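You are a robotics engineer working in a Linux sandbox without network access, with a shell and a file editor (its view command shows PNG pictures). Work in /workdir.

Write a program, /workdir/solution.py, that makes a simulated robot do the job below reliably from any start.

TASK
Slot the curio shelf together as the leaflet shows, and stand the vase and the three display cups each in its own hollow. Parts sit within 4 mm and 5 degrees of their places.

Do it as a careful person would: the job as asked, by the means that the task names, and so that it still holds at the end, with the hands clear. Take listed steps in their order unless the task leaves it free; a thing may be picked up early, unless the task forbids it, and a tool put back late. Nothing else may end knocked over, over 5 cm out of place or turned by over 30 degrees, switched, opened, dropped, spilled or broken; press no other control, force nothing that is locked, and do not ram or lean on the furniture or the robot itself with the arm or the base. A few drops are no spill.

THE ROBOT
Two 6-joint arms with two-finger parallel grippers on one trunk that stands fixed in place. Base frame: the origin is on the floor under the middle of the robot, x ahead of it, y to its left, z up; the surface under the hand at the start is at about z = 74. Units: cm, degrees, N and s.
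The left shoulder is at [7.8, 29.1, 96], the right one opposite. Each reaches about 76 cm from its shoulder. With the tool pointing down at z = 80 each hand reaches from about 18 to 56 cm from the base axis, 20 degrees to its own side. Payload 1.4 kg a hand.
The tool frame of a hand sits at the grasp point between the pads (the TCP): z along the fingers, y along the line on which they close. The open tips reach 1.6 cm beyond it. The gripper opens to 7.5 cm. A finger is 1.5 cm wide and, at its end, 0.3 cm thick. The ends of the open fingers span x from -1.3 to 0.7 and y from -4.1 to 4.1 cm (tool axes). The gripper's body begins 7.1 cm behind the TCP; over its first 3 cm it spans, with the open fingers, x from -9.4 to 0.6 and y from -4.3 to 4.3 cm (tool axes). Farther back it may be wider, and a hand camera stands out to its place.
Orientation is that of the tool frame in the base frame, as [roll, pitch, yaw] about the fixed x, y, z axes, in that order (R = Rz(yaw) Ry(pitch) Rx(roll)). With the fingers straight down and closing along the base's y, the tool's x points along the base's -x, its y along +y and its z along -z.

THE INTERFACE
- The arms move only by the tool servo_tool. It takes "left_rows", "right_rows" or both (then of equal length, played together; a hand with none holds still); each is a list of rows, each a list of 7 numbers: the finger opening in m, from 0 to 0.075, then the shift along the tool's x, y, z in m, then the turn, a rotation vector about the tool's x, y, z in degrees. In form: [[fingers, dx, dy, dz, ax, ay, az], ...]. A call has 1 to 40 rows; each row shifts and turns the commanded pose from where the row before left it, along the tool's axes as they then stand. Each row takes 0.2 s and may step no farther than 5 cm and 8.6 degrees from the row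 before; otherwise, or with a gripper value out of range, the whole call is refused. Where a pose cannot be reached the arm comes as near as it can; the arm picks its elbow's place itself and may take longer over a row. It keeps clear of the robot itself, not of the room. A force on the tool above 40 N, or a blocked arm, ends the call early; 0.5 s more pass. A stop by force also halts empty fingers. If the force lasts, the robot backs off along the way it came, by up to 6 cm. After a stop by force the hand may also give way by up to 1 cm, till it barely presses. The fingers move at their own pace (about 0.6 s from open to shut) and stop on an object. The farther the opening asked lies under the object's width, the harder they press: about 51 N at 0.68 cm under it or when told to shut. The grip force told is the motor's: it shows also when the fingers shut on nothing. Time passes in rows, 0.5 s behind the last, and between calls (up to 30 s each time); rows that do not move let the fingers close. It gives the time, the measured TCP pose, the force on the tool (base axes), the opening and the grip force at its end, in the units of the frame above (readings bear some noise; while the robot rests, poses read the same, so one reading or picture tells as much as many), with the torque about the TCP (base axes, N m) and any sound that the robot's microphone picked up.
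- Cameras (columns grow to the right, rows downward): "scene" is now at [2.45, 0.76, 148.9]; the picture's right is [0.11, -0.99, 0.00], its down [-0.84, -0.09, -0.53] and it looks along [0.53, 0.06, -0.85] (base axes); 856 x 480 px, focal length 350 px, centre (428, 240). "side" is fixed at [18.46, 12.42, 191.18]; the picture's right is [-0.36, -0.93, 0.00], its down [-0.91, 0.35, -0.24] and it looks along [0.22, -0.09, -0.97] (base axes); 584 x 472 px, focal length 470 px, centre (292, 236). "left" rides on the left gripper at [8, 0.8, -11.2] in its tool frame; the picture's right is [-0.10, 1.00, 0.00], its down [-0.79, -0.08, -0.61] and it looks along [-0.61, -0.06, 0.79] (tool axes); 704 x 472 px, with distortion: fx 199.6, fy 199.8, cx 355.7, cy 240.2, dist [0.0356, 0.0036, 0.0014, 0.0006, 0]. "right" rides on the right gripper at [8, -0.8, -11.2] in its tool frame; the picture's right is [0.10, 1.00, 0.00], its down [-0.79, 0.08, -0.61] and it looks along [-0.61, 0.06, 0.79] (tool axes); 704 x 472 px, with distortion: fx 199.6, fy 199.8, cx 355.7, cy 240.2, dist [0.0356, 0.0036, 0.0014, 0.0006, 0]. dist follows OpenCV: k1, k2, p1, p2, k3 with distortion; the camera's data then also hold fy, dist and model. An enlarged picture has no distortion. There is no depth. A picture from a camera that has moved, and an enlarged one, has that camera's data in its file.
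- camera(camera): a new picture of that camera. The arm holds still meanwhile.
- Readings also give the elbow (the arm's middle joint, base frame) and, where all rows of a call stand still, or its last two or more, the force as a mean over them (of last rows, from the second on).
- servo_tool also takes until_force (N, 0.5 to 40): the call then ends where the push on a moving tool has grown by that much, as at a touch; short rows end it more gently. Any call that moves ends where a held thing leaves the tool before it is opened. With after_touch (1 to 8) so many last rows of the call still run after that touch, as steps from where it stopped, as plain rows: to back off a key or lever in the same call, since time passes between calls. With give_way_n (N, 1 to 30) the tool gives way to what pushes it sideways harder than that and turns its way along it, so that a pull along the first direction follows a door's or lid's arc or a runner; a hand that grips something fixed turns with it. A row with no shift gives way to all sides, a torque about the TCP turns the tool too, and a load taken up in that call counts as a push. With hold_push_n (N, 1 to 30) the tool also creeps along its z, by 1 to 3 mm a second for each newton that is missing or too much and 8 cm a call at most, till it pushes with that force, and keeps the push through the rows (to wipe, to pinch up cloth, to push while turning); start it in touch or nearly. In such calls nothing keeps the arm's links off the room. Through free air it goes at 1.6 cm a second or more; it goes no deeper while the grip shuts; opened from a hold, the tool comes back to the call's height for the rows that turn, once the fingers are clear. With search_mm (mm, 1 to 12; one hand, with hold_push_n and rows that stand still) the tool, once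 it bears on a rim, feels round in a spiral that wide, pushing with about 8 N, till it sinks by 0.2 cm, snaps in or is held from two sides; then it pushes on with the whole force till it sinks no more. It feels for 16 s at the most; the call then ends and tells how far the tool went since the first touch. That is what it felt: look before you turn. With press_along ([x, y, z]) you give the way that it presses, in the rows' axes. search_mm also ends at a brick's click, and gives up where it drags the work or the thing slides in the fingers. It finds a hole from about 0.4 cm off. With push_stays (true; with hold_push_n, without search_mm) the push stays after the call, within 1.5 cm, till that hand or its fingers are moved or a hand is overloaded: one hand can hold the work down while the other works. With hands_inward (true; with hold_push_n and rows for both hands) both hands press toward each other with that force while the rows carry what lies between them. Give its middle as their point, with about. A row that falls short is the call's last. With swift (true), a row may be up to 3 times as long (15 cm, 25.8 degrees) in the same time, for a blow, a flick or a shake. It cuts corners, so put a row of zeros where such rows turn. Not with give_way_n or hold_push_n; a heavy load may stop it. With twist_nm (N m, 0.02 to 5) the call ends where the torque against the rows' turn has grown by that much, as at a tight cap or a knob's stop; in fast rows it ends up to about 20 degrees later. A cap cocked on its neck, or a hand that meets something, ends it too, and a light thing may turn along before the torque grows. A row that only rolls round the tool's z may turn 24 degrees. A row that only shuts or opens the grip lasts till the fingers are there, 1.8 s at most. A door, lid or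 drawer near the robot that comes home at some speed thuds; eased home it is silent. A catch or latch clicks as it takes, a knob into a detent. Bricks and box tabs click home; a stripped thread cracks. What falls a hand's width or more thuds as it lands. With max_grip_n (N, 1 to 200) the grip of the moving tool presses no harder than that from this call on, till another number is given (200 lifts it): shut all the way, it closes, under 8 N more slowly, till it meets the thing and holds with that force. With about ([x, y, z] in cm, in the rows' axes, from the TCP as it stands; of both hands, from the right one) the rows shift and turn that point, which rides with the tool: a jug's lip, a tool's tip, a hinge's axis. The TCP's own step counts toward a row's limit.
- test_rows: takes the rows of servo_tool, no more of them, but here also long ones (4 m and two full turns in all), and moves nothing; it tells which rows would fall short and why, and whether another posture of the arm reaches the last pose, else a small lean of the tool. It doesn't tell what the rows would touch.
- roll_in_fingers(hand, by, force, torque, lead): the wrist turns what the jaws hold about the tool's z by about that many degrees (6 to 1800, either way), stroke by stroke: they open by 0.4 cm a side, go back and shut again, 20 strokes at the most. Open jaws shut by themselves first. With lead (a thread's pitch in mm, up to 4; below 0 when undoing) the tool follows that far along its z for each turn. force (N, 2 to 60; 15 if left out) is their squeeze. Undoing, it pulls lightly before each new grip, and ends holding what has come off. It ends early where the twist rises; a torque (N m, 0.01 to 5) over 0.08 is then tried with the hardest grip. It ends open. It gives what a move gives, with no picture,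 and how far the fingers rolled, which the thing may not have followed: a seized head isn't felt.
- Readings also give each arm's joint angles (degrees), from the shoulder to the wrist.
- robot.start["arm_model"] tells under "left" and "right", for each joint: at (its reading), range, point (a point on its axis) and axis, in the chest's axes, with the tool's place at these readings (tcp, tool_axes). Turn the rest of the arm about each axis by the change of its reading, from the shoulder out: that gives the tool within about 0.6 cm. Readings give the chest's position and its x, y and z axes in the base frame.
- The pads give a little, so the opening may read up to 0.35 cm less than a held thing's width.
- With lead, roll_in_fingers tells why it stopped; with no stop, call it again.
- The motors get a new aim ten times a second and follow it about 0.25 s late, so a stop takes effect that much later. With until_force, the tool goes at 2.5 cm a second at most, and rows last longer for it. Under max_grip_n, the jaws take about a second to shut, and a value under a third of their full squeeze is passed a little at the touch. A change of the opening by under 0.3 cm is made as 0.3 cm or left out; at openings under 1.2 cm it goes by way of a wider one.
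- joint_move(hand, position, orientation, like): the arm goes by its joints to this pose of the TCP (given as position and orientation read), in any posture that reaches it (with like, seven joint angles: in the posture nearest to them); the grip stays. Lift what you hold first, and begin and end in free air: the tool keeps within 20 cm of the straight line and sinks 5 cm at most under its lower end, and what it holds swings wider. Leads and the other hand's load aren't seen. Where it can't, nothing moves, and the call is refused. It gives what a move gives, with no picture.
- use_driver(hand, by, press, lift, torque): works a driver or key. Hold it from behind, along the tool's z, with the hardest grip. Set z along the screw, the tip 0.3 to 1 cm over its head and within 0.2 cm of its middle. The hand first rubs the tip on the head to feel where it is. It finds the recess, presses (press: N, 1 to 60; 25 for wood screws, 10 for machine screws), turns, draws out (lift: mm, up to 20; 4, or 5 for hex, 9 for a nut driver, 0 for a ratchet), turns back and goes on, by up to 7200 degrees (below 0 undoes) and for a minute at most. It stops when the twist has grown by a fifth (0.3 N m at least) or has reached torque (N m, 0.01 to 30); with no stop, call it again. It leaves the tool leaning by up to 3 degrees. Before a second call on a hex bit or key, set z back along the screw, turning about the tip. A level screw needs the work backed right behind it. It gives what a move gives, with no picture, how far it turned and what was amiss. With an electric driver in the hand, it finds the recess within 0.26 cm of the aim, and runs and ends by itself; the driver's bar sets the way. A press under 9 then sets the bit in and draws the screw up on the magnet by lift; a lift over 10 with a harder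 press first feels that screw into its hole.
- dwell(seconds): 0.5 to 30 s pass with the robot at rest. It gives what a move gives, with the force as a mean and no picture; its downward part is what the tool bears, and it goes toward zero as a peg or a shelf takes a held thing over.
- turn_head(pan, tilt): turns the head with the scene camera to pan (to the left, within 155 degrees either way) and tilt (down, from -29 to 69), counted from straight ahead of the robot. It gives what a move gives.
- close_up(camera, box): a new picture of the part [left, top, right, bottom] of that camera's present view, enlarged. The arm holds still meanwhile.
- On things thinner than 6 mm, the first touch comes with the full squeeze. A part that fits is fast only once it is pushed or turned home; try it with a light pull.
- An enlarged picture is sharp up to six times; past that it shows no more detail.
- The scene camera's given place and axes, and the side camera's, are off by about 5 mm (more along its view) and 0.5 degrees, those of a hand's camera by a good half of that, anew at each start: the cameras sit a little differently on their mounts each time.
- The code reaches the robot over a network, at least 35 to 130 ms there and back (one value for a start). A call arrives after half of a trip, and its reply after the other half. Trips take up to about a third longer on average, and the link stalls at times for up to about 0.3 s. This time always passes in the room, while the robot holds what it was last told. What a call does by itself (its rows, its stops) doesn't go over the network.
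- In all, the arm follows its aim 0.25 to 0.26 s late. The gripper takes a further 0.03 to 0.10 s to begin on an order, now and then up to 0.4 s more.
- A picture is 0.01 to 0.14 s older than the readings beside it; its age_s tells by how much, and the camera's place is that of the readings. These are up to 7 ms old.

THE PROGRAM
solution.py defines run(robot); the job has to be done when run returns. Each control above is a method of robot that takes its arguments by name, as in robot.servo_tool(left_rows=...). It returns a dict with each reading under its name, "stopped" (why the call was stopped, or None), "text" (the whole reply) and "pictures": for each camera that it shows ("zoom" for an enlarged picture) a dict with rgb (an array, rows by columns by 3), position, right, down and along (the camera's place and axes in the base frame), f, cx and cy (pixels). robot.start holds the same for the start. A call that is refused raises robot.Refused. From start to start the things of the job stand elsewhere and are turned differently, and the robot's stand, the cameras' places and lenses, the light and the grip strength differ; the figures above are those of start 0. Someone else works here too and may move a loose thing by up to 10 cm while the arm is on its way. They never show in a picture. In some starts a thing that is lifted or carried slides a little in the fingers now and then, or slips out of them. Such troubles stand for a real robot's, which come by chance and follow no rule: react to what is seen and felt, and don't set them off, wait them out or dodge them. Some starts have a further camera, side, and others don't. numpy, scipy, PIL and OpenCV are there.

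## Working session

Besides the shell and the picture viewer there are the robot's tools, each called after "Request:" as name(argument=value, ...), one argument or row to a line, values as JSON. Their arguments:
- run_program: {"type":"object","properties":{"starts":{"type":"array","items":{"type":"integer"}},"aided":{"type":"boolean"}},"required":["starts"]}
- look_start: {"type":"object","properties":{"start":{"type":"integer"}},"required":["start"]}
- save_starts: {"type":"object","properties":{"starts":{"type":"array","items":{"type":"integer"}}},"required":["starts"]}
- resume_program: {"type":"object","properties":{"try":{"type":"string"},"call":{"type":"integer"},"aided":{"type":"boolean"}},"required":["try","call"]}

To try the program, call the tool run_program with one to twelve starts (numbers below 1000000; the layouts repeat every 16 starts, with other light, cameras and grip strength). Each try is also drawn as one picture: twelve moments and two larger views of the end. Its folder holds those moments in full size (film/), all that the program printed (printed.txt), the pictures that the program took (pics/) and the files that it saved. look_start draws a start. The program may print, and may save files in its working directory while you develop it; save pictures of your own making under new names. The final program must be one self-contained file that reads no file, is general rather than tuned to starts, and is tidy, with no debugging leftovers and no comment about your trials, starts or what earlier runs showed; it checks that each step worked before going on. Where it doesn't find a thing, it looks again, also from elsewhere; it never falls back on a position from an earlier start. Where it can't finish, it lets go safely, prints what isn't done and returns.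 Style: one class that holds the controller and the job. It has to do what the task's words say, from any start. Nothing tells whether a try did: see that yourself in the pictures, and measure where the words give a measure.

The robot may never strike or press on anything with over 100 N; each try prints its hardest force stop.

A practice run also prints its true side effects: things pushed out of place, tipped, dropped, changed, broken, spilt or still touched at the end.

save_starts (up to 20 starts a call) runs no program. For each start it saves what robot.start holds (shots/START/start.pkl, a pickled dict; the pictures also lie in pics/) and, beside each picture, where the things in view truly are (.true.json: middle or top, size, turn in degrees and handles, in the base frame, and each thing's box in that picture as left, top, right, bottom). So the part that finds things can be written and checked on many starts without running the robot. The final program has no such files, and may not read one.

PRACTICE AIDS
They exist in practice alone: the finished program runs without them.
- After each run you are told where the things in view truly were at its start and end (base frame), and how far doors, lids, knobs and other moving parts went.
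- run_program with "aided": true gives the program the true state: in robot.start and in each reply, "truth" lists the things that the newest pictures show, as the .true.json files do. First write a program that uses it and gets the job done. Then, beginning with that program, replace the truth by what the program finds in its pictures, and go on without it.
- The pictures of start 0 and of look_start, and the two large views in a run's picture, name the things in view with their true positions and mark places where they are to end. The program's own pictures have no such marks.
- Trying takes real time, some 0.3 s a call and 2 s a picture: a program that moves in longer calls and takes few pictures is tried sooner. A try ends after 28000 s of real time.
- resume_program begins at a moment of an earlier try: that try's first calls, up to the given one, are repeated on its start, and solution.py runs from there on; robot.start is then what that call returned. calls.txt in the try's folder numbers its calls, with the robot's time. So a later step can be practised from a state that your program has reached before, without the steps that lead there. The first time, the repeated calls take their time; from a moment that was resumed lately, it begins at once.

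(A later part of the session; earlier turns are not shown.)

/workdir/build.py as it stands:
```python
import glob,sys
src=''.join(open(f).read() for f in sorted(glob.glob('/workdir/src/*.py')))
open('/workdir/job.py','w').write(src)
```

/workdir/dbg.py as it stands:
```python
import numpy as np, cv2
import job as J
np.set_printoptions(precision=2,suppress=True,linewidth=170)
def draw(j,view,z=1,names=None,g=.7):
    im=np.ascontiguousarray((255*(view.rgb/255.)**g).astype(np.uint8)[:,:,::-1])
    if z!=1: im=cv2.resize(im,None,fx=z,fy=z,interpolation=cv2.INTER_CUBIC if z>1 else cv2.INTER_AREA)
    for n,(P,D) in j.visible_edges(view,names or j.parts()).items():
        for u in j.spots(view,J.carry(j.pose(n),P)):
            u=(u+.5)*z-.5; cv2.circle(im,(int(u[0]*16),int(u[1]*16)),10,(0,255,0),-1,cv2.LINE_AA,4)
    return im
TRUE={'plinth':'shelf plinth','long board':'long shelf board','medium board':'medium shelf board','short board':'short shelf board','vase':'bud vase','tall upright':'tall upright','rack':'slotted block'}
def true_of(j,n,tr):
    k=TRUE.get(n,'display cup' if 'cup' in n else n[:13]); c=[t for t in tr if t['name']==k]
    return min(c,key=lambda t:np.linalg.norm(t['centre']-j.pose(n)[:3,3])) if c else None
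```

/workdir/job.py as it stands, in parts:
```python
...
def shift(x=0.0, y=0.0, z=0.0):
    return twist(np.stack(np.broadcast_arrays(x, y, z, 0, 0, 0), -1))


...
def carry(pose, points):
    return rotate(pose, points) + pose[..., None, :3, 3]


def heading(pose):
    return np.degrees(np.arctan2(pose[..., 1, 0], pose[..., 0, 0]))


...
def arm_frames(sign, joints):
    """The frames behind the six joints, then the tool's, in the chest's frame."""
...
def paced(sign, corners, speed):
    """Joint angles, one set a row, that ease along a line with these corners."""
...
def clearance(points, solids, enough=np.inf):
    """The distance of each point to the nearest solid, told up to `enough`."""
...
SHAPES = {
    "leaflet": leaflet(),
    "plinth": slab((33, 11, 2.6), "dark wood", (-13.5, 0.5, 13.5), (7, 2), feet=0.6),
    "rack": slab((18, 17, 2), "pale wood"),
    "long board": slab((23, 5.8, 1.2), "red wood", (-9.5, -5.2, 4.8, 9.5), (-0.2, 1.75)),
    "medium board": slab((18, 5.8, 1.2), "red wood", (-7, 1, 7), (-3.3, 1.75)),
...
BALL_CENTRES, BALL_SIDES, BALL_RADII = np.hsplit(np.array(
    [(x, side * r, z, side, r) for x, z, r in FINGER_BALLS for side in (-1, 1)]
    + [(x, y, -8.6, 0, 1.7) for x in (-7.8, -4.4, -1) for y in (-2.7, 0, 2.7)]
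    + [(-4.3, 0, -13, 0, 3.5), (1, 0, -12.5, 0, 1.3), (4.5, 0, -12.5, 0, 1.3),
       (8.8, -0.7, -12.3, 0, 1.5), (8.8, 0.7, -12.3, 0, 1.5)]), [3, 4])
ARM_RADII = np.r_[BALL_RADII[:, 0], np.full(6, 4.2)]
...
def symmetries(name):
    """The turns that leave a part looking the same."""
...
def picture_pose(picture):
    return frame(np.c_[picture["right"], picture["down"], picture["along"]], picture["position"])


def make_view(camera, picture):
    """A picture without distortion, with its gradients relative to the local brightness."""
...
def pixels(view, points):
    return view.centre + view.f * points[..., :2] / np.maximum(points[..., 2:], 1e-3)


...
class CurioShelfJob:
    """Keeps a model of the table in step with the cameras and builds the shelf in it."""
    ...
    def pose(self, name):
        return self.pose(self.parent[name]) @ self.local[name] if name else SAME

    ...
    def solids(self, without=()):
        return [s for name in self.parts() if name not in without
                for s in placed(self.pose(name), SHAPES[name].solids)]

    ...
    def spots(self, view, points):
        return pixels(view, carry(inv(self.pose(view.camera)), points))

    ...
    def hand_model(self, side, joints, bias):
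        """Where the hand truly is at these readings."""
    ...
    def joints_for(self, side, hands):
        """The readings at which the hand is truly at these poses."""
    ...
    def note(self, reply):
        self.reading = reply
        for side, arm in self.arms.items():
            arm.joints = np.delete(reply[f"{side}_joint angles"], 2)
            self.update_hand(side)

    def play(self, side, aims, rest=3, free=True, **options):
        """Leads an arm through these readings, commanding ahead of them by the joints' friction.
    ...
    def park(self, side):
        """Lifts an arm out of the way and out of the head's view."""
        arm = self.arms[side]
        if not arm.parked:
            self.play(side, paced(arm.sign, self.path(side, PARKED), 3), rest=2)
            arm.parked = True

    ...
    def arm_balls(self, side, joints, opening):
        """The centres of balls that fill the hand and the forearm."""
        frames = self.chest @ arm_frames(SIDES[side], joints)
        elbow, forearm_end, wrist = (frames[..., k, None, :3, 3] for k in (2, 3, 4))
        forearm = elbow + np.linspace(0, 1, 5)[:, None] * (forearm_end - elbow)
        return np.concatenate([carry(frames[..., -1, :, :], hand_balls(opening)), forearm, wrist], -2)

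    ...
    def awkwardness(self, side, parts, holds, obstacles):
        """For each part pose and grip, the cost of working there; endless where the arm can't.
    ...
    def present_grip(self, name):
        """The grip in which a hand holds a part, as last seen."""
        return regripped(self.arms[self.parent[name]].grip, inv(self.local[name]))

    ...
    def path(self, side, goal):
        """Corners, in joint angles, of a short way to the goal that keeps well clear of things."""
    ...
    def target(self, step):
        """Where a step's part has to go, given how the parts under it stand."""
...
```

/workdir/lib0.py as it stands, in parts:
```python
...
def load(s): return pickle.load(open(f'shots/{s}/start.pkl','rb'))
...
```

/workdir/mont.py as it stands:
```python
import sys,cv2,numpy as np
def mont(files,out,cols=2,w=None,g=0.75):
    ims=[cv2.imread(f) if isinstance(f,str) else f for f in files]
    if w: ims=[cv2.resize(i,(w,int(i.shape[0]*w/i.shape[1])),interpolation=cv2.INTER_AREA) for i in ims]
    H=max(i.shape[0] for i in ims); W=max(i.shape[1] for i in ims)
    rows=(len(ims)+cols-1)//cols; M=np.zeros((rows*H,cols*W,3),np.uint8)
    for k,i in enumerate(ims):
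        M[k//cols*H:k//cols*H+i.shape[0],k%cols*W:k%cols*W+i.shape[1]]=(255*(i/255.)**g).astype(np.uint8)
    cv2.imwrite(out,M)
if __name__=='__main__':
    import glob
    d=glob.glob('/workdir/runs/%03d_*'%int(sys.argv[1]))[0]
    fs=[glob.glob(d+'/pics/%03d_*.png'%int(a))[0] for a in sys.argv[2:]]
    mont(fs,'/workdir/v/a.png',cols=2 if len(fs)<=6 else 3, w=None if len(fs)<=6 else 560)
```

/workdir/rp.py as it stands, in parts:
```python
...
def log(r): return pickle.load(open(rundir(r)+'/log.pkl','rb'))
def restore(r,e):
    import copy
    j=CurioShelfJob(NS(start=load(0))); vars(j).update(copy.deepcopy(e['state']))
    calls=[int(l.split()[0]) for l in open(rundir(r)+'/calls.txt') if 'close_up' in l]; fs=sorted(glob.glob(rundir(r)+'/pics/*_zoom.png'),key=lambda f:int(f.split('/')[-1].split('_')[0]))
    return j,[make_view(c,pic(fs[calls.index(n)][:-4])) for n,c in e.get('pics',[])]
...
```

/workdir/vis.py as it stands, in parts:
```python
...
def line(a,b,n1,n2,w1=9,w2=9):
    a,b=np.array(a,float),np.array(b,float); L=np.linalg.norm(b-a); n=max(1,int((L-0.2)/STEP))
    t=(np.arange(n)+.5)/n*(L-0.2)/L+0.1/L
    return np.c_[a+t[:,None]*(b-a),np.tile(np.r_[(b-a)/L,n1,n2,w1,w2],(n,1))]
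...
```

```bash
cd /workdir && cat > t17.py <<'EOF'
from rp import *
for r in ['015_start2','016_start0','016_start4','016_start7','016_start9','016_start11','016_start12']:
    print(r,[float(e['state']['room'][2][0][1,3]) for e in log(r) if 'step' in e])
r='016_start4'
e=[e for e in log(r) if 'survey' in e][-1]
im=cv2.imdecode(e['survey'][0],1); print(im.shape)
j,_=restore(r,e); v=make_view('scene',dict(rgb=im[:,:,::-1],f=e['survey'][1],cx=e['survey'][2][0],cy=e['survey'][2][1]))
for y in (50,55,60):
    for u in j.spots(v,np.array([[x,y,74.] for x in range(30,90,5)])): cv2.circle(im,tuple(u.astype(int)),2,(0,0,255),-1)
cv2.imwrite('v/a.png',im[:,:900])
EOF
python t17.py; cat ts.py; ls shots
```

```text
015_start2 [54.0, 54.0, 54.0, 54.0, 54.0, 54.0, 54.0, 54.0, 54.0, 54.0, 54.0, 54.0, 54.0, 54.0, 54.0, 53.75]
016_start0 [58.25, 58.25, 58.0, 58.0, 58.0, 58.0, 58.25]
016_start4 [59.75, 59.75, 59.5, 59.75, 59.75]
016_start7 [44.25, 44.25, 44.25, 44.25, 44.25, 44.25, 44.25, 44.25, 44.25, 44.25, 44.25, 44.25, 44.25, 44.25, 44.25, 44.25]
016_start9 [45.25, 45.25, 45.25, 45.25, 45.25]
016_start11 [60.0, 60.0, 59.75, 60.0, 60.0, 60.0, 60.0, 60.0]
016_start12 [48.75, 49.0, 49.0, 49.0, 48.75, 48.75, 48.75, 48.75, 48.75, 48.5, 48.75, 48.75, 48.75, 48.75, 48.75, 48.75, 48.75, 48.75]
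(741, 1677, 3)
import sys,time,pickle,glob; exec(open('build.py').read())
from dbg import *; from job import *; from tl import pano; from lib0 import load,truth; from mont import mont
from types import SimpleNamespace as NS
def surveyed(s):
    p,_=pano(s); st=load(s-16); L=pickle.load(open(glob.glob(f'runs/01[01]_start{s}/log.pkl')[0],'rb')); st.update(L[0]['read'])
    j=CurioShelfJob(NS(start=st)); j.put('scene',picture_pose(p)); j.scene_doubt=spread((.5,.5,1),.5)
    v=make_view('scene',p); j.survey(v); return j,v
if __name__=='__main__':
  ims=[]
  for s in map(int,sys.argv[1:]):
    t0=time.time(); j,v=surveyed(s); t0=time.time()-t0; tr=truth(s-16)
    r=j.fit([v],{'scene':ANCHORED},(2,)); out=[]
    E={n:(j.pose(n)[:3,3]-true_of(j,n,tr)['centre'],(heading(j.pose(n))-true_of(j,n,tr)['yaw']+180)%360-180) for n in j.parts() if true_of(j,n,tr)}
    m=np.median([e[0] for e in E.values()],0)
    bad=[(n,(e[0]-m).round(1).tolist(),round(e[1])) for n,e in E.items() if norm(e[0]-m)>.6 or (n in('plinth','long board','medium board') and abs(e[1])>2)]
    print(s,'%.0fs'%t0,'off',m[:2],'wall %.1f'%(j.room[2][1][1]-25),'missing',[n for n in SHAPES if n not in j.local],'bad',bad,' '.join('%s%.2f'%(n[0],j.agreement(r,[n])) for n in j.parts()))
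    ims.append(draw(j,v,.5)); pickle.dump((j.local,j.parent,j.room,j.bare),open(f'v/model{s}.pkl','wb'))
  mont(ims,'v/a.png',g=1,cols=2)
0
1
10
11
12
13
14
15
2
3
4
5
6
7
8
9
```

View /workdir/v/a.png

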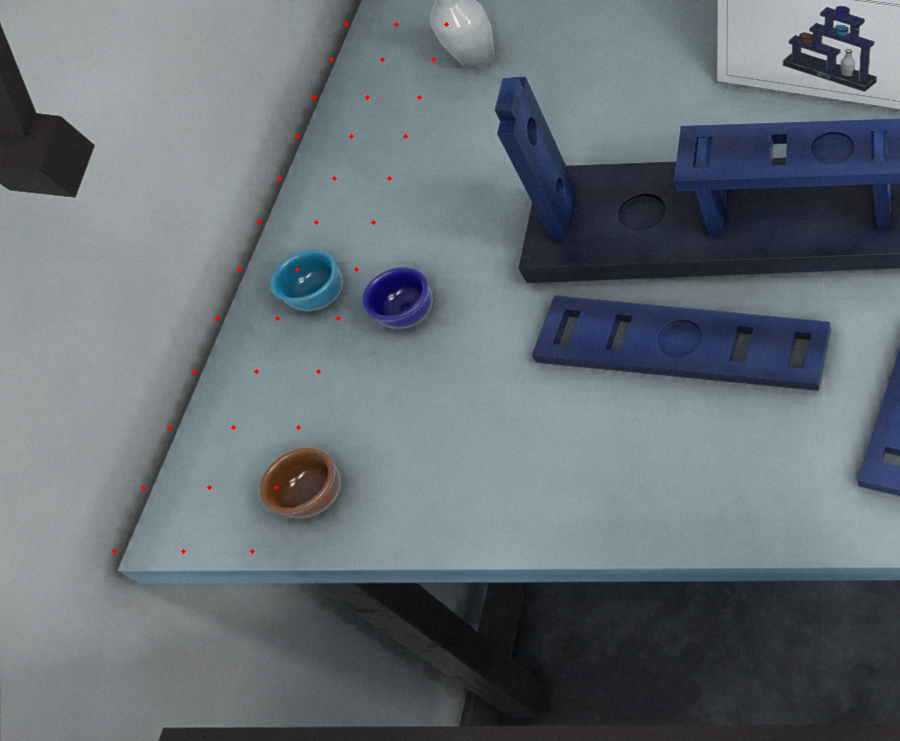

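```bash
cd /workdir
cat > solution.py <<'EOF'
import numpy as np
def run(robot):
    print(robot.start['text'])
    for rows in ([[.07,0,0,-.02,0,0,0]]*2,[[.07,0,0,.02,0,0,0]]*2,[[.07,0,.02,0,0,0,0]]*2,[[.07,0,-.02,0,0,0,0]]*2):
        print(robot.test_rows(left_rows=rows)['text'][:300])
    robot.turn_head(pan=65,tilt=45)
    robot.camera(camera='scene')
    robot.close_up(camera='scene',box=[228,100,628,380])
    robot.camera(camera='left')
EOF
```

```text
(no output)
```

Request:
resume_program(
  try="016_start4",
  call=164,
  aided=true,
)

```text
start 4: the program ran to its end; ended at 376 s after 8 calls; force stops 0; side effects: none; picture: runs/017_start4/film.png
truly, at the start (base frame, cm): shelf plinth middle [60.1, 18.4, 75.3], turned 92.0 degrees; short upright middle [43.8, -10.4, 79.0], turned -83.0 degrees; short upright middle [44.5, -16.4, 79.0], turned -83.0 degrees; short upright middle [45.1, -22.3, 79.0], turned -83.0 degrees; short upright middle [53.3, -9.3, 79.0], turned -83.0 degrees; short upright middle [54.0, -15.3, 79.0], turned -83.0 degrees; tall upright middle [54.7, -21.3, 82.6], turned -83.0 degrees; medium shelf board middle [38.5, 28.9, 74.6], turned -91.0 degrees; display cup middle [35.3, 46.6, 75.5], turned 167.0 degrees; long shelf board middle [48.0, 20.8, 74.6], turned -97.0 degrees; display cup middle [53.2, 51.9, 75.5], turned 99.0 degrees; short shelf board middle [42.3, 1.6, 74.6], turned 166.0 degrees; display cup middle [51.5, 43.9, 75.5], turned 75.0 degrees; bud vase middle [81.2, 45.4, 78.8], turned 18.0 degrees; notched bearer middle [51.5, -47.2, 75.0], turned 0.0 degrees; drip pan middle [51.5, -36.5, 75.1], turned 0.0 degrees
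truly, at the end (base frame, cm): shelf plinth middle [60.1, 18.4, 75.3], turned 92.0 degrees; short upright middle [60.7, 5.0, 79.6], turned -88.0 degrees; short upright middle [44.4, -16.4, 79.0], turned -83.0 degrees; short upright middle [45.1, -22.4, 79.0], turned -83.0 degrees; short upright middle [60.1, 18.9, 79.6], turned -88.0 degrees; short upright middle [54.0, -15.3, 79.0], turned -83.0 degrees; tall upright middle [59.6, 31.9, 83.2], turned -88.0 degrees; medium shelf board middle [60.4, 11.9, 83.2], turned 92.0 degrees; display cup middle [35.3, 46.6, 75.5], turned 167.0 degrees; long shelf board middle [48.0, 20.8, 74.6], turned -97.0 degrees; display cup middle [53.2, 51.9, 75.5], turned 99.0 degrees; short shelf board middle [42.3, 1.6, 74.6], turned 166.0 degrees; display cup middle [51.5, 43.9, 75.5], turned 75.0 degrees; bud vase middle [81.2, 45.4, 78.8], turned 18.0 degrees
time: 373.5
left_position: [31.9, 47.9, 85.93]
left_orientation: [179.9, 43.8, 156.1]
left_wrist_force: [0.4, 0.2, -1.3]
left_moment: [0.0, 0.01, 0.0]
left_width: 7.0
left_gripper_force: 0.0
left_joint angles: [-49.3, 6.9, 0.0, 130.9, 26.7, 48.5, -67.3]
left_elbow: [9.41, 33.91, 122.21]
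right_position: [42.66, -29.89, 125.32]
right_orientation: [180.0, 67.3, -179.7]
right_wrist_force: [0.1, -0.2, 0.4]
right_moment: [0.02, 0.0, -0.01]
right_width: 3.56
right_gripper_force: 0.0
right_joint angles: [0.1, -10.3, 0.0, 72.7, 50.3, 89.9, -0.1]
right_elbow: [3.3, -30.0, 122.01]
left joints allow a turn about the tool's z of: [50.0, -200.0]
the left forearm leant on something, up to 13 N
chest position: [-0.01, -0.02, 96.0]
chest axes: [[1.0, 0.0, 0.0], [0.0, 1.0, 0.0001], [0.0, -0.0001, 1.0]]
head pan, tilt: [0.0, 57.0]
stops so far: 1
stopped in row 25 (left hand): the arm was blocked; the commanded pose is now the measured one
every row is in reach
every row is in reach
every row is in reach
every row is in reach
```

```bash
cd /workdir && ls runs/017_start4/pics | tail -5; python - <<'EOF'
import cv2,glob
from mont import mont
fs=sorted(glob.glob('runs/017_start4/pics/*.png'),key=lambda f:int(f.split('/')[-1].split('_')[0]))[-3:]
mont([cv2.imread(f) for f in fs],'v/a.png',cols=2,g=.7)
EOF
```

```text
201_scene.png
202_zoom.json
202_zoom.png
203_left.json
203_left.png
```

View /workdir/v/a.png

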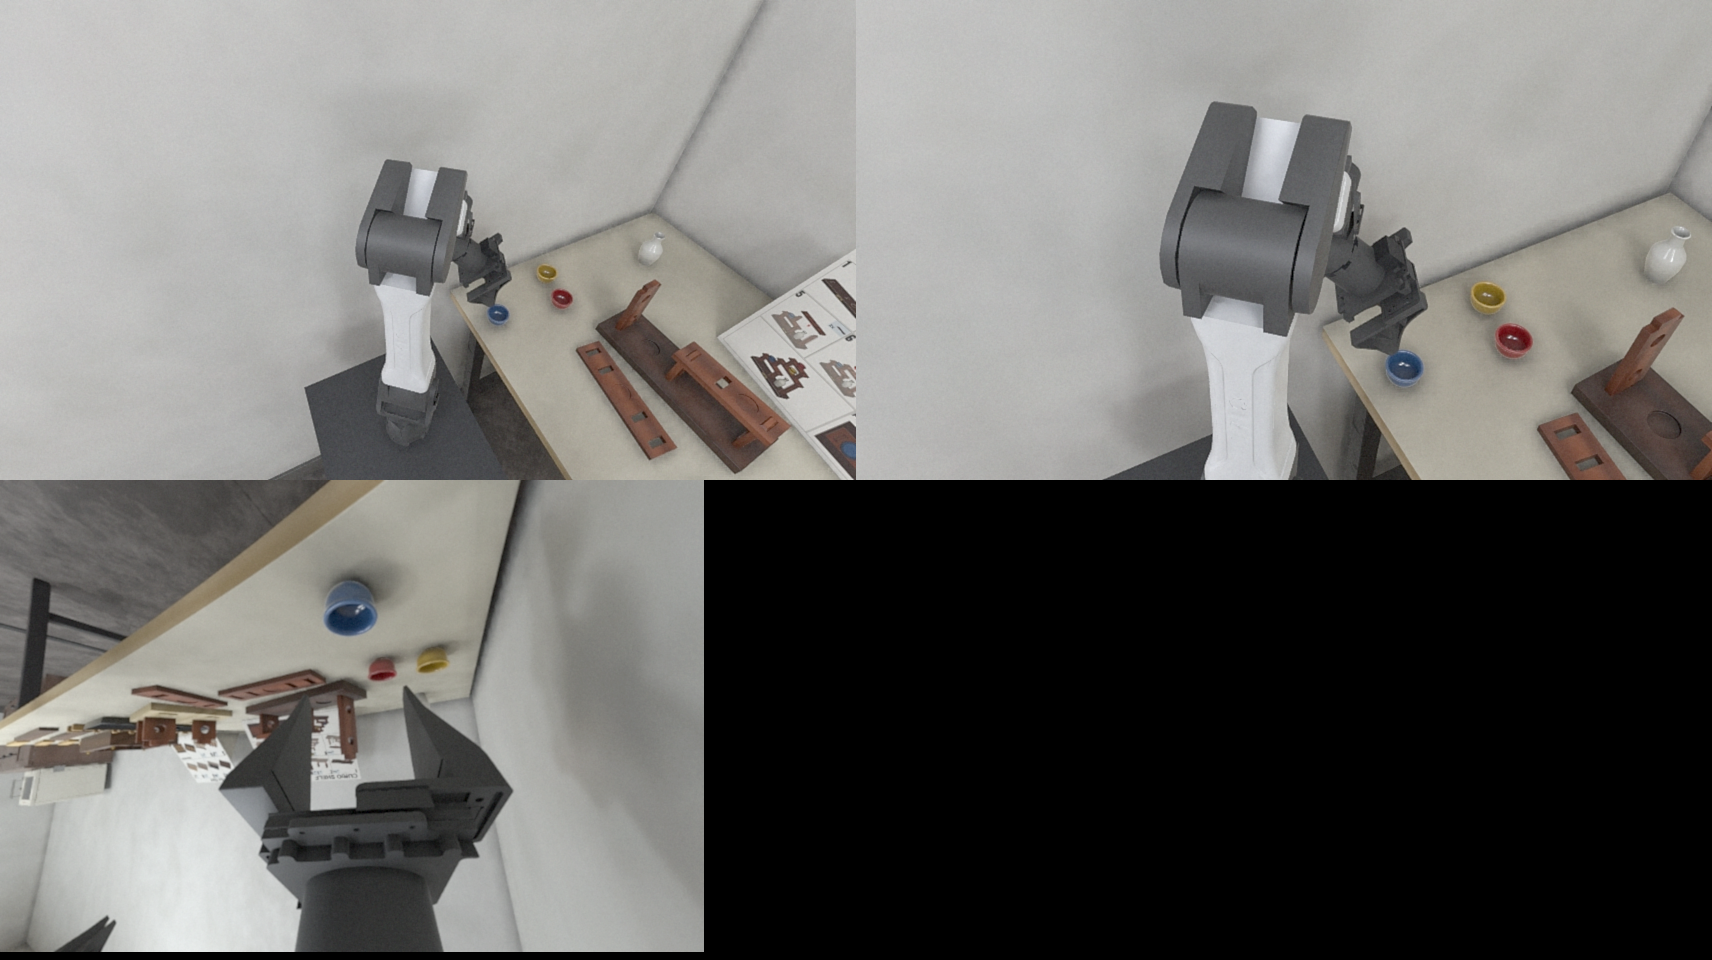

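```bash
cd /workdir && cat > solution.py <<'EOF'
import sys; sys.path.insert(0,'/workdir')
import numpy as np, pickle
from job import *
def run(robot):
    j=CurioShelfJob(robot); out=[]
    j.park('right'); j.park('left')
    j.note(robot.turn_head(pan=0,tilt=50))
    for side,q in (('left',[70,10,70,60,90,0]),('left',[70,10,70,10,90,90]),('left',[20,10,60,20,90,0])):
        j.play(side,paced(1,[j.arms[side].aim,np.array(q,float)],3))
        r=robot.camera(camera='scene'); out.append((r['pictures']['scene'],j.arms[side].joints))
        r=robot.camera(camera='right'); out.append((robot.close_up(camera='right',box=[0,0,704,472])['pictures']['zoom'],j.arms[side].joints))
    q=np.array([75,-15,95,-20,90,0.])
    for ql in ([0,10,100,50,90,0],[0,10,100,50,40,60],[0,10,100,-10,90,90]):
        j.play('left',paced(1,[j.arms['left'].aim,np.array(ql,float)],3))
        j.play('right',paced(-1,[j.arms['right'].aim,q],3))
        out.append((robot.close_up(camera='right',box=[150,100,554,372])['pictures']['zoom'],j.arms['left'].joints))
    pickle.dump(out,open('log.pkl','wb'))
EOF
python build.py; cat mont.py
```

```text
import sys,cv2,numpy as np
def mont(files,out,cols=2,w=None,g=0.75):
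    ims=[cv2.imread(f) if isinstance(f,str) else f for f in files]
    if w: ims=[cv2.resize(i,(w,int(i.shape[0]*w/i.shape[1])),interpolation=cv2.INTER_AREA) for i in ims]
    H=max(i.shape[0] for i in ims); W=max(i.shape[1] for i in ims)
    rows=(len(ims)+cols-1)//cols; M=np.zeros((rows*H,cols*W,3),np.uint8)
    for k,i in enumerate(ims):
        M[k//cols*H:k//cols*H+i.shape[0],k%cols*W:k%cols*W+i.shape[1]]=(255*(i/255.)**g).astype(np.uint8)
    cv2.imwrite(out,M)
if __name__=='__main__':
    import glob
    d=glob.glob('/workdir/runs/%03d_*'%int(sys.argv[1]))[0]
    fs=[glob.glob(d+'/pics/%03d_*.png'%int(a))[0] for a in sys.argv[2:]]
    mont(fs,'/workdir/v/a.png',cols=2 if len(fs)<=6 else 3, w=None if len(fs)<=6 else 560)
```

Request:
run_program(
  starts=[0],
  aided=true,
)

```text
start 0: the program ran to its end; ended at 52 s after 24 calls; force stops 0; side effects: none; picture: runs/018_start0/film.png
truly, at the start (base frame, cm): shelf plinth middle [55.1, 16.6, 75.3], turned -93.0 degrees; short upright middle [44.3, -11.9, 79.0], turned -84.0 degrees; short upright middle [44.9, -17.8, 79.0], turned -84.0 degrees; short upright middle [45.5, -23.8, 79.0], turned -84.0 degrees; short upright middle [53.9, -10.9, 79.0], turned -84.0 degrees; short upright middle [54.5, -16.9, 79.0], turned -84.0 degrees; tall upright middle [55.1, -22.8, 82.6], turned -84.0 degrees; medium shelf board middle [31.5, 29.3, 74.6], turned -85.0 degrees; display cup middle [50.7, 42.1, 75.5], turned 132.0 degrees; long shelf board middle [41.9, 14.9, 74.6], turned -97.0 degrees; display cup middle [66.2, 53.4, 75.5], turned 97.0 degrees; short shelf board middle [32.9, -7.0, 74.6], turned -66.0 degrees; display cup middle [40.0, 46.5, 75.5], turned 42.0 degrees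; bud vase middle [64.1, 42.1, 78.8], turned 5.0 degrees; notched bearer middle [46.5, -47.2, 75.0], turned 0.0 degrees; drip pan middle [46.5, -36.5, 75.1], turned 0.0 degrees
truly, at the end (base frame, cm): shelf plinth middle [55.1, 16.6, 75.3], turned -93.0 degrees; short upright middle [44.3, -11.9, 79.0], turned -84.0 degrees; short upright middle [44.9, -17.8, 79.0], turned -84.0 degrees; short upright middle [45.5, -23.8, 79.0], turned -84.0 degrees; short upright middle [53.9, -10.9, 79.0], turned -84.0 degrees; short upright middle [54.5, -16.9, 79.0], turned -84.0 degrees; tall upright middle [55.1, -22.8, 82.6], turned -84.0 degrees; medium shelf board middle [31.5, 29.3, 74.6], turned -85.0 degrees; display cup middle [50.7, 42.1, 75.5], turned 132.0 degrees; long shelf board middle [41.9, 14.9, 74.6], turned -97.0 degrees; display cup middle [66.2, 53.4, 75.5], turned 97.0 degrees; short shelf board middle [32.9, -7.0, 74.6], turned -66.0 degrees; display cup middle [40.0, 46.5, 75.5], turned 42.0 degrees; bud vase middle [64.1, 42.1, 78.8], turned 5.0 degrees; leaflet middle [79.2, 4.1, 87.3], turned -98.0 degrees
```

```bash
cd /workdir && cat > t18.py <<'EOF'
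from rp import *
L=pickle.load(open('runs/018_start0/log.pkl','rb')); j=CurioShelfJob(NS(start=load(0))); ims=[]
for k in map(int,sys.argv[1:]):
    p,q=L[k]; v=make_view('x',p); C=inv(picture_pose(p)); im=np.ascontiguousarray((255*(p['rgb']/255.)**.55).astype(np.uint8)[:,:,::-1])
    B=carry(C,j.arm_balls('left',q,7.5)); U=pixels(v,B); z=2 if p['f']<400 else 1
    im=cv2.resize(im,None,fx=z,fy=z,interpolation=cv2.INTER_CUBIC)
    for u,b,r in zip(U,B,ARM_RADII):
        if r>1.6: cv2.circle(im,tuple((u*z).astype(int)),int(z*r*v.f/b[2]),(0,255,0),1)
    F=j.chest@arm_frames(1,q)
    for f in F[2:5]: cv2.circle(im,tuple((z*pixels(v,carry(C,f[None,:3,3])[0])).astype(int)),3,(0,0,255),-1)
    c=(U[-1]*z).astype(int); x0,y0=max(c[0]-350,0),max(c[1]-230,0); im=im[y0:y0+460,x0:x0+700] if z==2 else im[::-1,::-1]
    ims.append(im)
mont(ims,'v/a.png',g=1,cols=2)
EOF
python t18.py 0 2 6 7
```

```text
Traceback (most recent call last):
  File "/workdir/t18.py", line 8, in <module>
    if r>1.6: cv2.circle(im,tuple((u*z).astype(int)),int(z*r*v.f/b[2]),(0,255,0),1)
              ~~~~~~~~~~^^^^^^^^^^^^^^^^^^^^^^^^^^^^^^^^^^^^^^^^^^^^^^^^^^^^^^^^^^^
cv2.error: OpenCV(4.12.0) /io/opencv/modules/imgproc/src/drawing.cpp:1912: error: (-215:Assertion failed) radius >= 0 && thickness <= MAX_THICKNESS && 0 <= shift && shift <= XY_SHIFT in function 'circle'
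```

View /workdir/v/a.png

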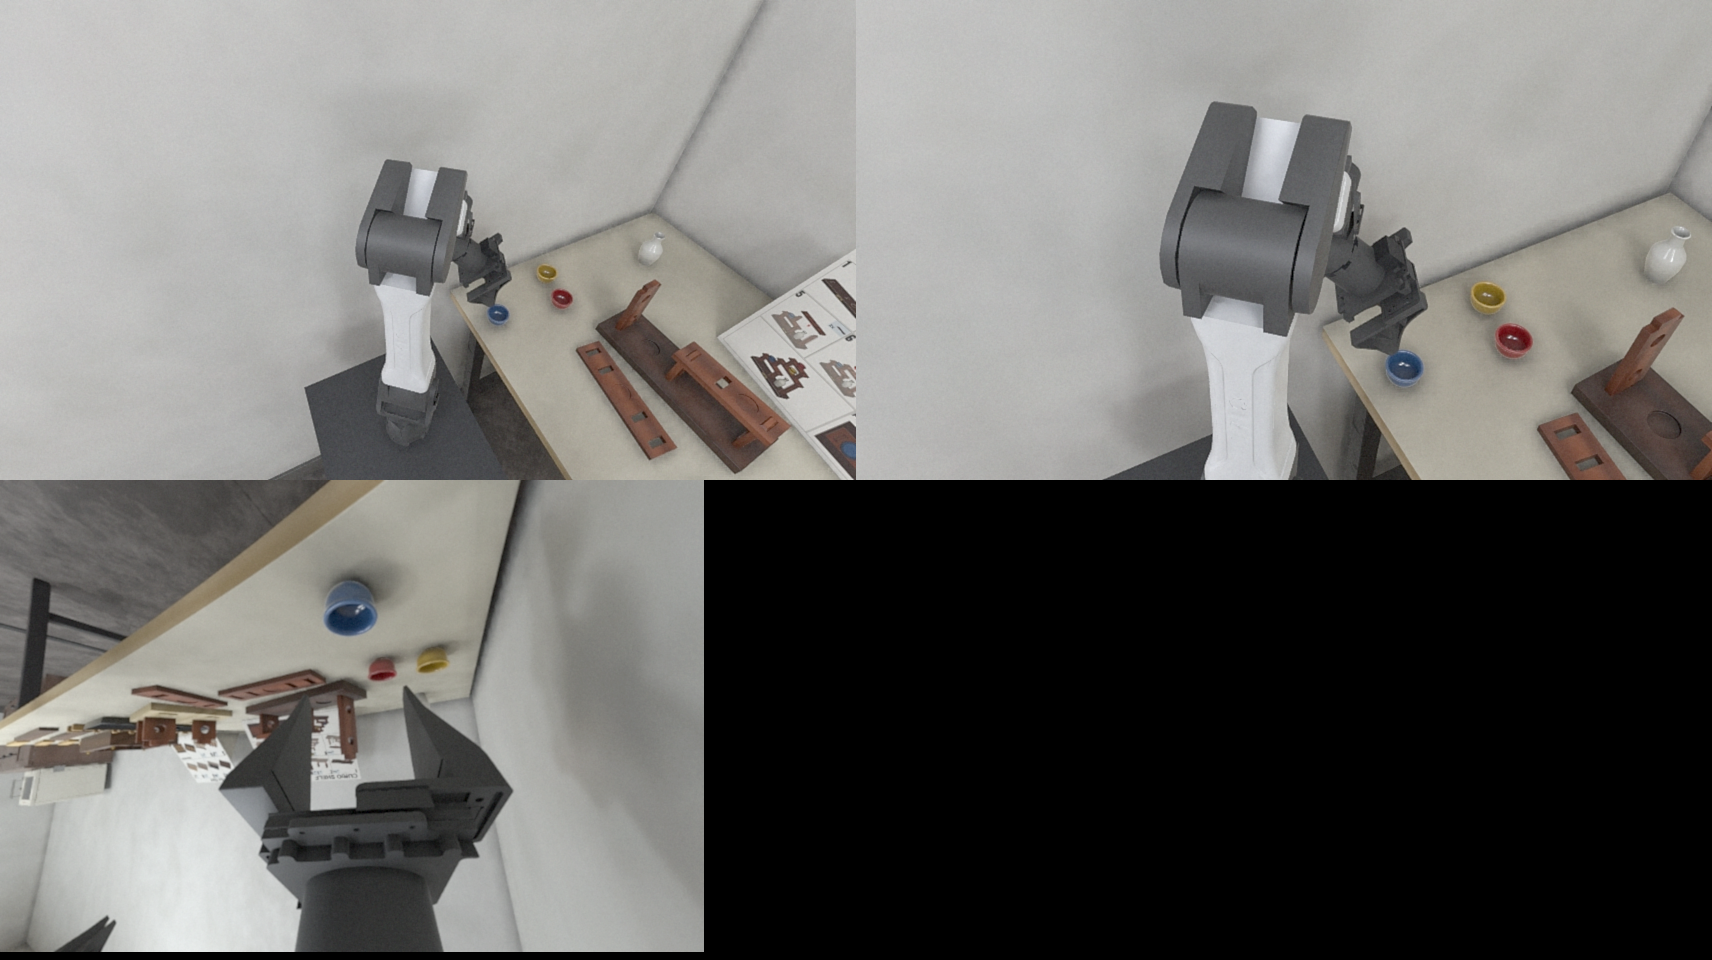

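```bash
cd /workdir && sed -i 's/if r>1.6:/if r>1.6 and b[2]>3:/' t18.py && python t18.py 0 2 6 7 && echo ok
```

```text
ok
```

View /workdir/v/a.png

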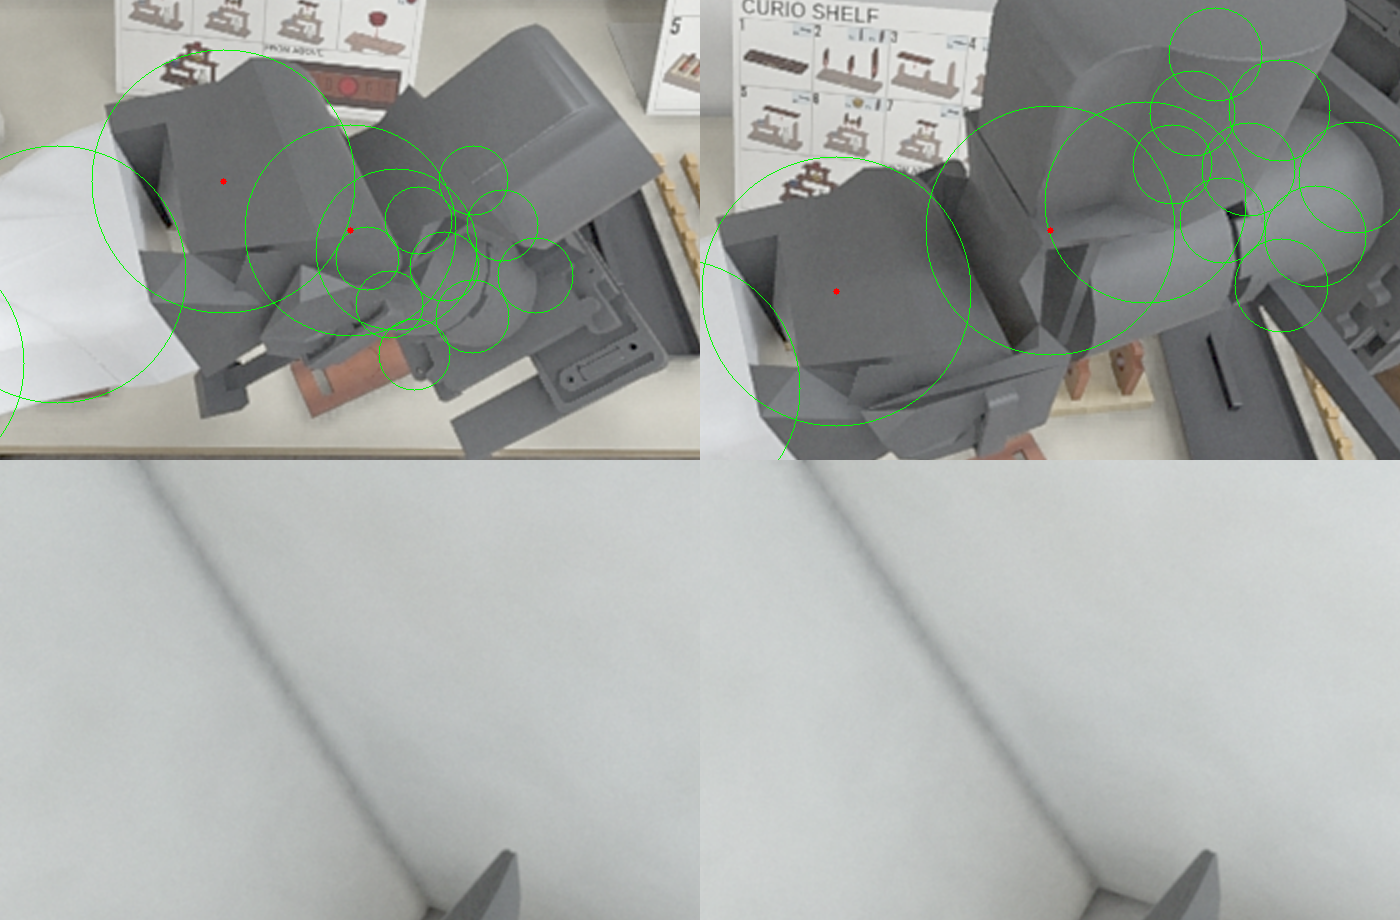

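```bash
cd /workdir && cat > t18.py <<'EOF'
from rp import *
L=pickle.load(open('runs/018_start0/log.pkl','rb')); j=CurioShelfJob(NS(start=load(0))); ims=[]
def box(im,v,C,T,lo,hi,z,col):
    P=np.array(list(product(*zip(lo,hi))),float); U=(z*pixels(v,carry(C@T,P))).astype(int)
    for a in range(8):
        for b in range(a):
            if bin(a^b).count('1')==1: cv2.line(im,tuple(U[a]),tuple(U[b]),col,1)
S=[(L[k][0],L[k][1]) for k in (0,2,4)]
for s in (0,3,5):
    st=load(s); S.append((st['pictures']['scene'],np.delete(st['left_joint angles'],2)))
for p,q in S:
    v=make_view('x',p); C=inv(picture_pose(p)); im=np.ascontiguousarray((255*(p['rgb']/255.)**.55).astype(np.uint8)[:,:,::-1]); z=1.6
    im=cv2.resize(im,None,fx=z,fy=z,interpolation=cv2.INTER_CUBIC)
    F=j.chest@arm_frames(1,q)
    box(im,v,C,F[3],(-8,-3.3,4.2),(-2,3.3,10.6),z,(0,255,0))
    box(im,v,C,F[3],(-3.5,-3.5,-3.5),(3.5,3.5,3.5),z,(0,0,255))
    c=(z*pixels(v,carry(C,F[4][None,:3,3])[0])).astype(int); x0,y0=max(c[0]-250,0),max(c[1]-230,0); ims.append(im[y0:y0+440,x0:x0+500])
mont(ims,'v/a.png',g=1,cols=3)
EOF
python t18.py && echo ok
```

```text
ok
```

View /workdir/v/a.png

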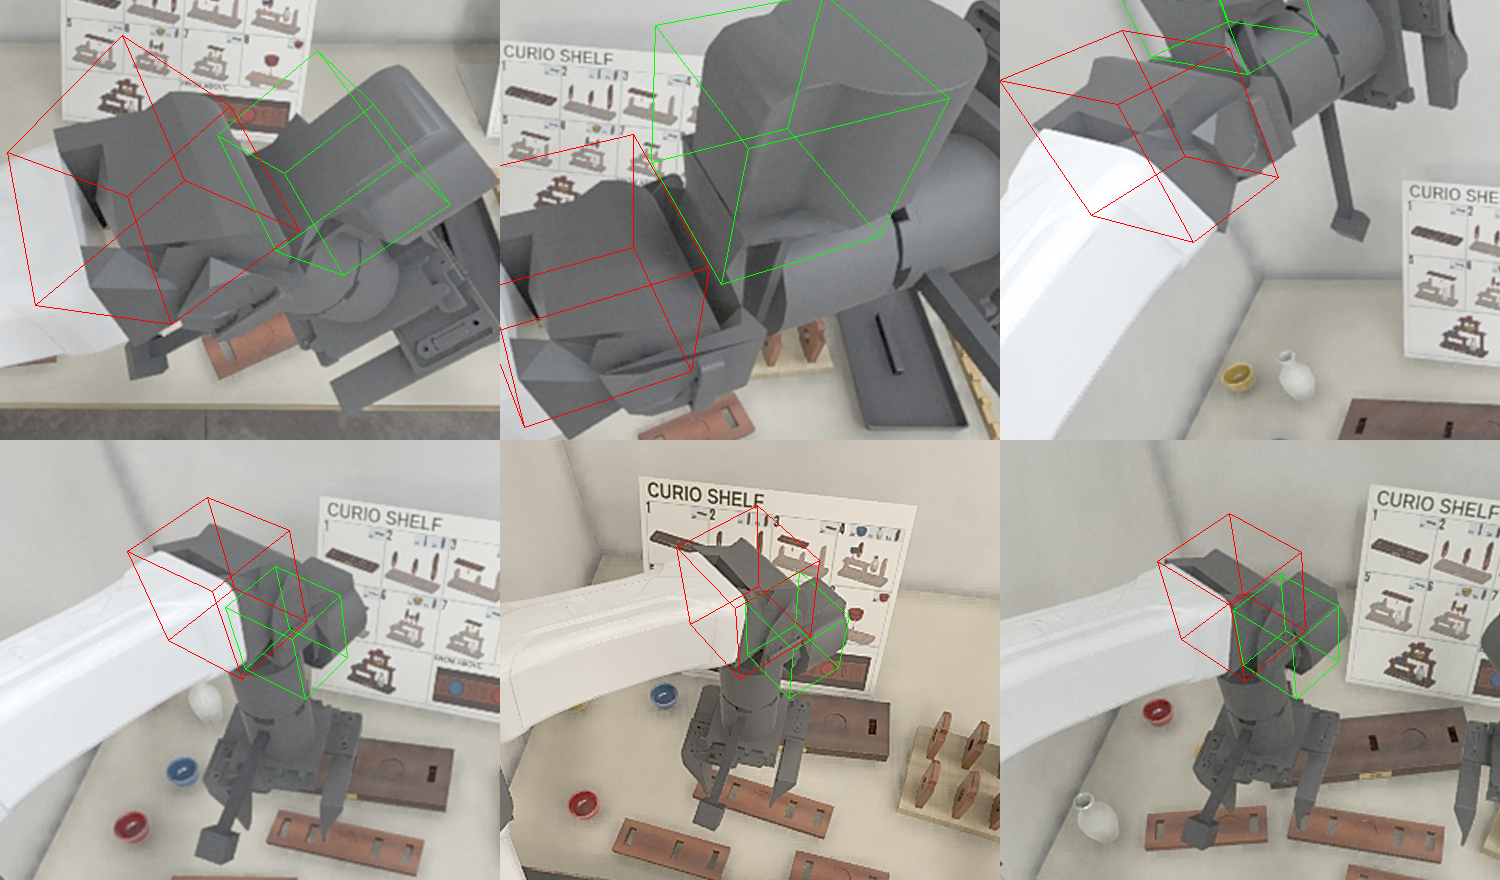

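```bash
cd /workdir && cat > t17.py <<'EOF'
from rp import *
r='016_start12'
e=[e for e in log(r) if 'pics' in e and e['n']==455][-1]
j,_=restore(r,e); j.local=e['after']; name='short upright 2'; side='right'; step=10
tg=j.target(step); print('target',tg[:3,3], 'plinth',j.pose('plinth')[:3,3],heading(j.pose('plinth')))
costs = j.awkwardness(side, tg @ symmetries(name), [j.present_grip(name)], j.room + j.solids(without=[name])); print(costs)
j.local[name] = j.local[name] @ inv(symmetries(name)[costs.argmin()])
hand=shift(z=3.9)@tg@inv(j.local[name]); goal,before=j.joints_for(side,shift(z=np.array([0,2.5]))@hand); print(goal,before)
C=j.path(side,before); print(np.array(C))
Q=paced(-1,C,2.8); obs=j.solids(without=[name])
for q in Q[::2]:
    B=j.arm_balls(side,q+j.arms[side].bias[:6],1.2); g=clearance(B,obs,9)-ARM_RADII; T=j.hand_model(side,q,j.arms[side].bias)
    print(q.round(),T[:3,3].round(1),'gap %.1f ball %d'%(g.min(),g.argmin()),B[g.argmin()],'cargo %.1f'%clearance(carry(T@j.local[name],SHAPES[name].cloud),obs,9).min())
print(len(BALL_RADII))
e=[e for e in log(r) if 'pics' in e and e['n']==459][-1]; print(e['state']['arms']['right'].joints,e['state']['arms']['right'].command)
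EOF
python t17.py; python rp.py 016_start12 455 459
```

```text
target [47.92 15.55 94.  ] plinth [48.4   6.76 75.3 ] 93.08685361723393
[[2.53]
 [ inf]
 [ inf]
 [ inf]]
[ 55.43  67.8   21.76  58.63 132.37  32.91] [ 55.44  72.46  21.76  68.83 132.64  32.74]
[[ 10.6   21.4  134.8  -34.7   85.7   -2.8 ]
 [ 10.6  -10.    75.    50.    85.7   -2.8 ]
 [ 70.57  48.86  50.17  78.51 135.22  53.5 ]
 [ 55.44  72.46  21.76  68.83 132.64  32.74]]
[ 11.  20. 133. -32.  86.  -3.] [ 49.5 -21.4  85.6] gap 4.8 ball 40 [ 16.93 -27.92 120.77] cargo 3.0
[ 11.  16. 124. -20.  86.  -3.] [ 51.6 -21.   90.5] gap 4.8 ball 40 [ 15.06 -28.28 121.39] cargo 8.0
[ 11.  12. 117.  -9.  86.  -3.] [ 52.7 -20.8  95.8] gap 4.8 ball 40 [ 13.24 -28.62 121.85] cargo 9.0
[ 11.   8. 109.   2.  86.  -3.] [ 52.8 -20.8 101.2] gap 4.8 ball 40 [ 11.45 -28.96 122.16] cargo 9.0
[ 11.   4. 102.  12.  86.  -3.] [ 51.9 -21.  106.5] gap 4.8 ball 40 [  9.72 -29.29 122.34] cargo 9.0
[11.  0. 94. 23. 86. -3.] [ 50.1 -21.3 111.6] gap 4.8 ball 40 [  8.02 -29.62 122.4 ] cargo 9.0
[11. -3. 87. 32. 86. -3.] [ 47.5 -21.8 116.4] gap 4.8 ball 40 [  6.37 -29.93 122.35] cargo 9.0
[11. -7. 81. 42. 86. -3.] [ 44.2 -22.4 120.7] gap 4.8 ball 40 [  4.76 -30.24 122.2 ] cargo 9.0
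[12. -9. 75. 51. 87. -2.] [ 41.2 -22.4 123.3] gap 4.8 ball 40 [  3.92 -30.44 122.08] cargo 9.0
[19. -2. 72. 54. 92.  5.] [ 42.4 -18.4 119.8] gap 4.8 ball 40 [  6.98 -29.67 122.38] cargo 9.0
[26.  5. 69. 57. 98. 11.] [ 42.8 -14.2 116.2] gap 4.8 ball 40 [  9.72 -28.21 122.31] cargo 9.0
[ 32.  11.  66.  60. 104.  18.] [ 42.4 -10.1 112.7] gap 4.8 ball 40 [ 12.03 -26.17 121.89] cargo 9.0
[ 39.  18.  63.  63. 109.  24.] [ 41.2  -6.  109.1] gap 4.8 ball 40 [ 13.81 -23.64 121.14] cargo 9.0
[ 46.  24.  60.  67. 115.  30.] [ 39.5  -2.2 105.7] gap 4.8 ball 40 [ 14.98 -20.75 120.05] cargo 6.2
[ 52.  31.  58.  70. 120.  36.] [ 37.1   1.4 102.2] gap 4.8 ball 40 [ 15.47 -17.63 118.64] cargo 5.4
[ 59.  38.  55.  73. 126.  43.] [34.2  4.6 98.9] gap 4.8 ball 40 [ 15.24 -14.43 116.92] cargo 8.1
[ 66.  44.  52.  76. 131.  49.] [30.9  7.5 95.6] gap 4.8 ball 40 [ 14.26 -11.29 114.89] cargo 9.0
[ 69.  52.  47.  77. 135.  51.] [30.1  9.5 92.8] gap 4.8 ball 40 [ 14.12  -8.85 112.44] cargo 9.0
[ 64.  59.  38.  74. 134.  44.] [35.  10.1 90.5] gap 4.8 ball 40 [ 16.81  -7.81 109.5 ] cargo 7.0
[ 59.  67.  28.  71. 133.  38.] [39.9  9.8 88.2] gap 1.6 ball 8 [42.97 11.52 93.12] cargo 2.1
[ 56.  72.  23.  69. 133.  34.] [42.9  9.2 86.8] gap -0.9 ball 9 [45.68 13.2  90.77] cargo 0.8
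40
[ 55.2  72.2  12.2  66.2 131.   32.8] [ 54.77  66.4   22.9   58.03 133.    32.17]
```

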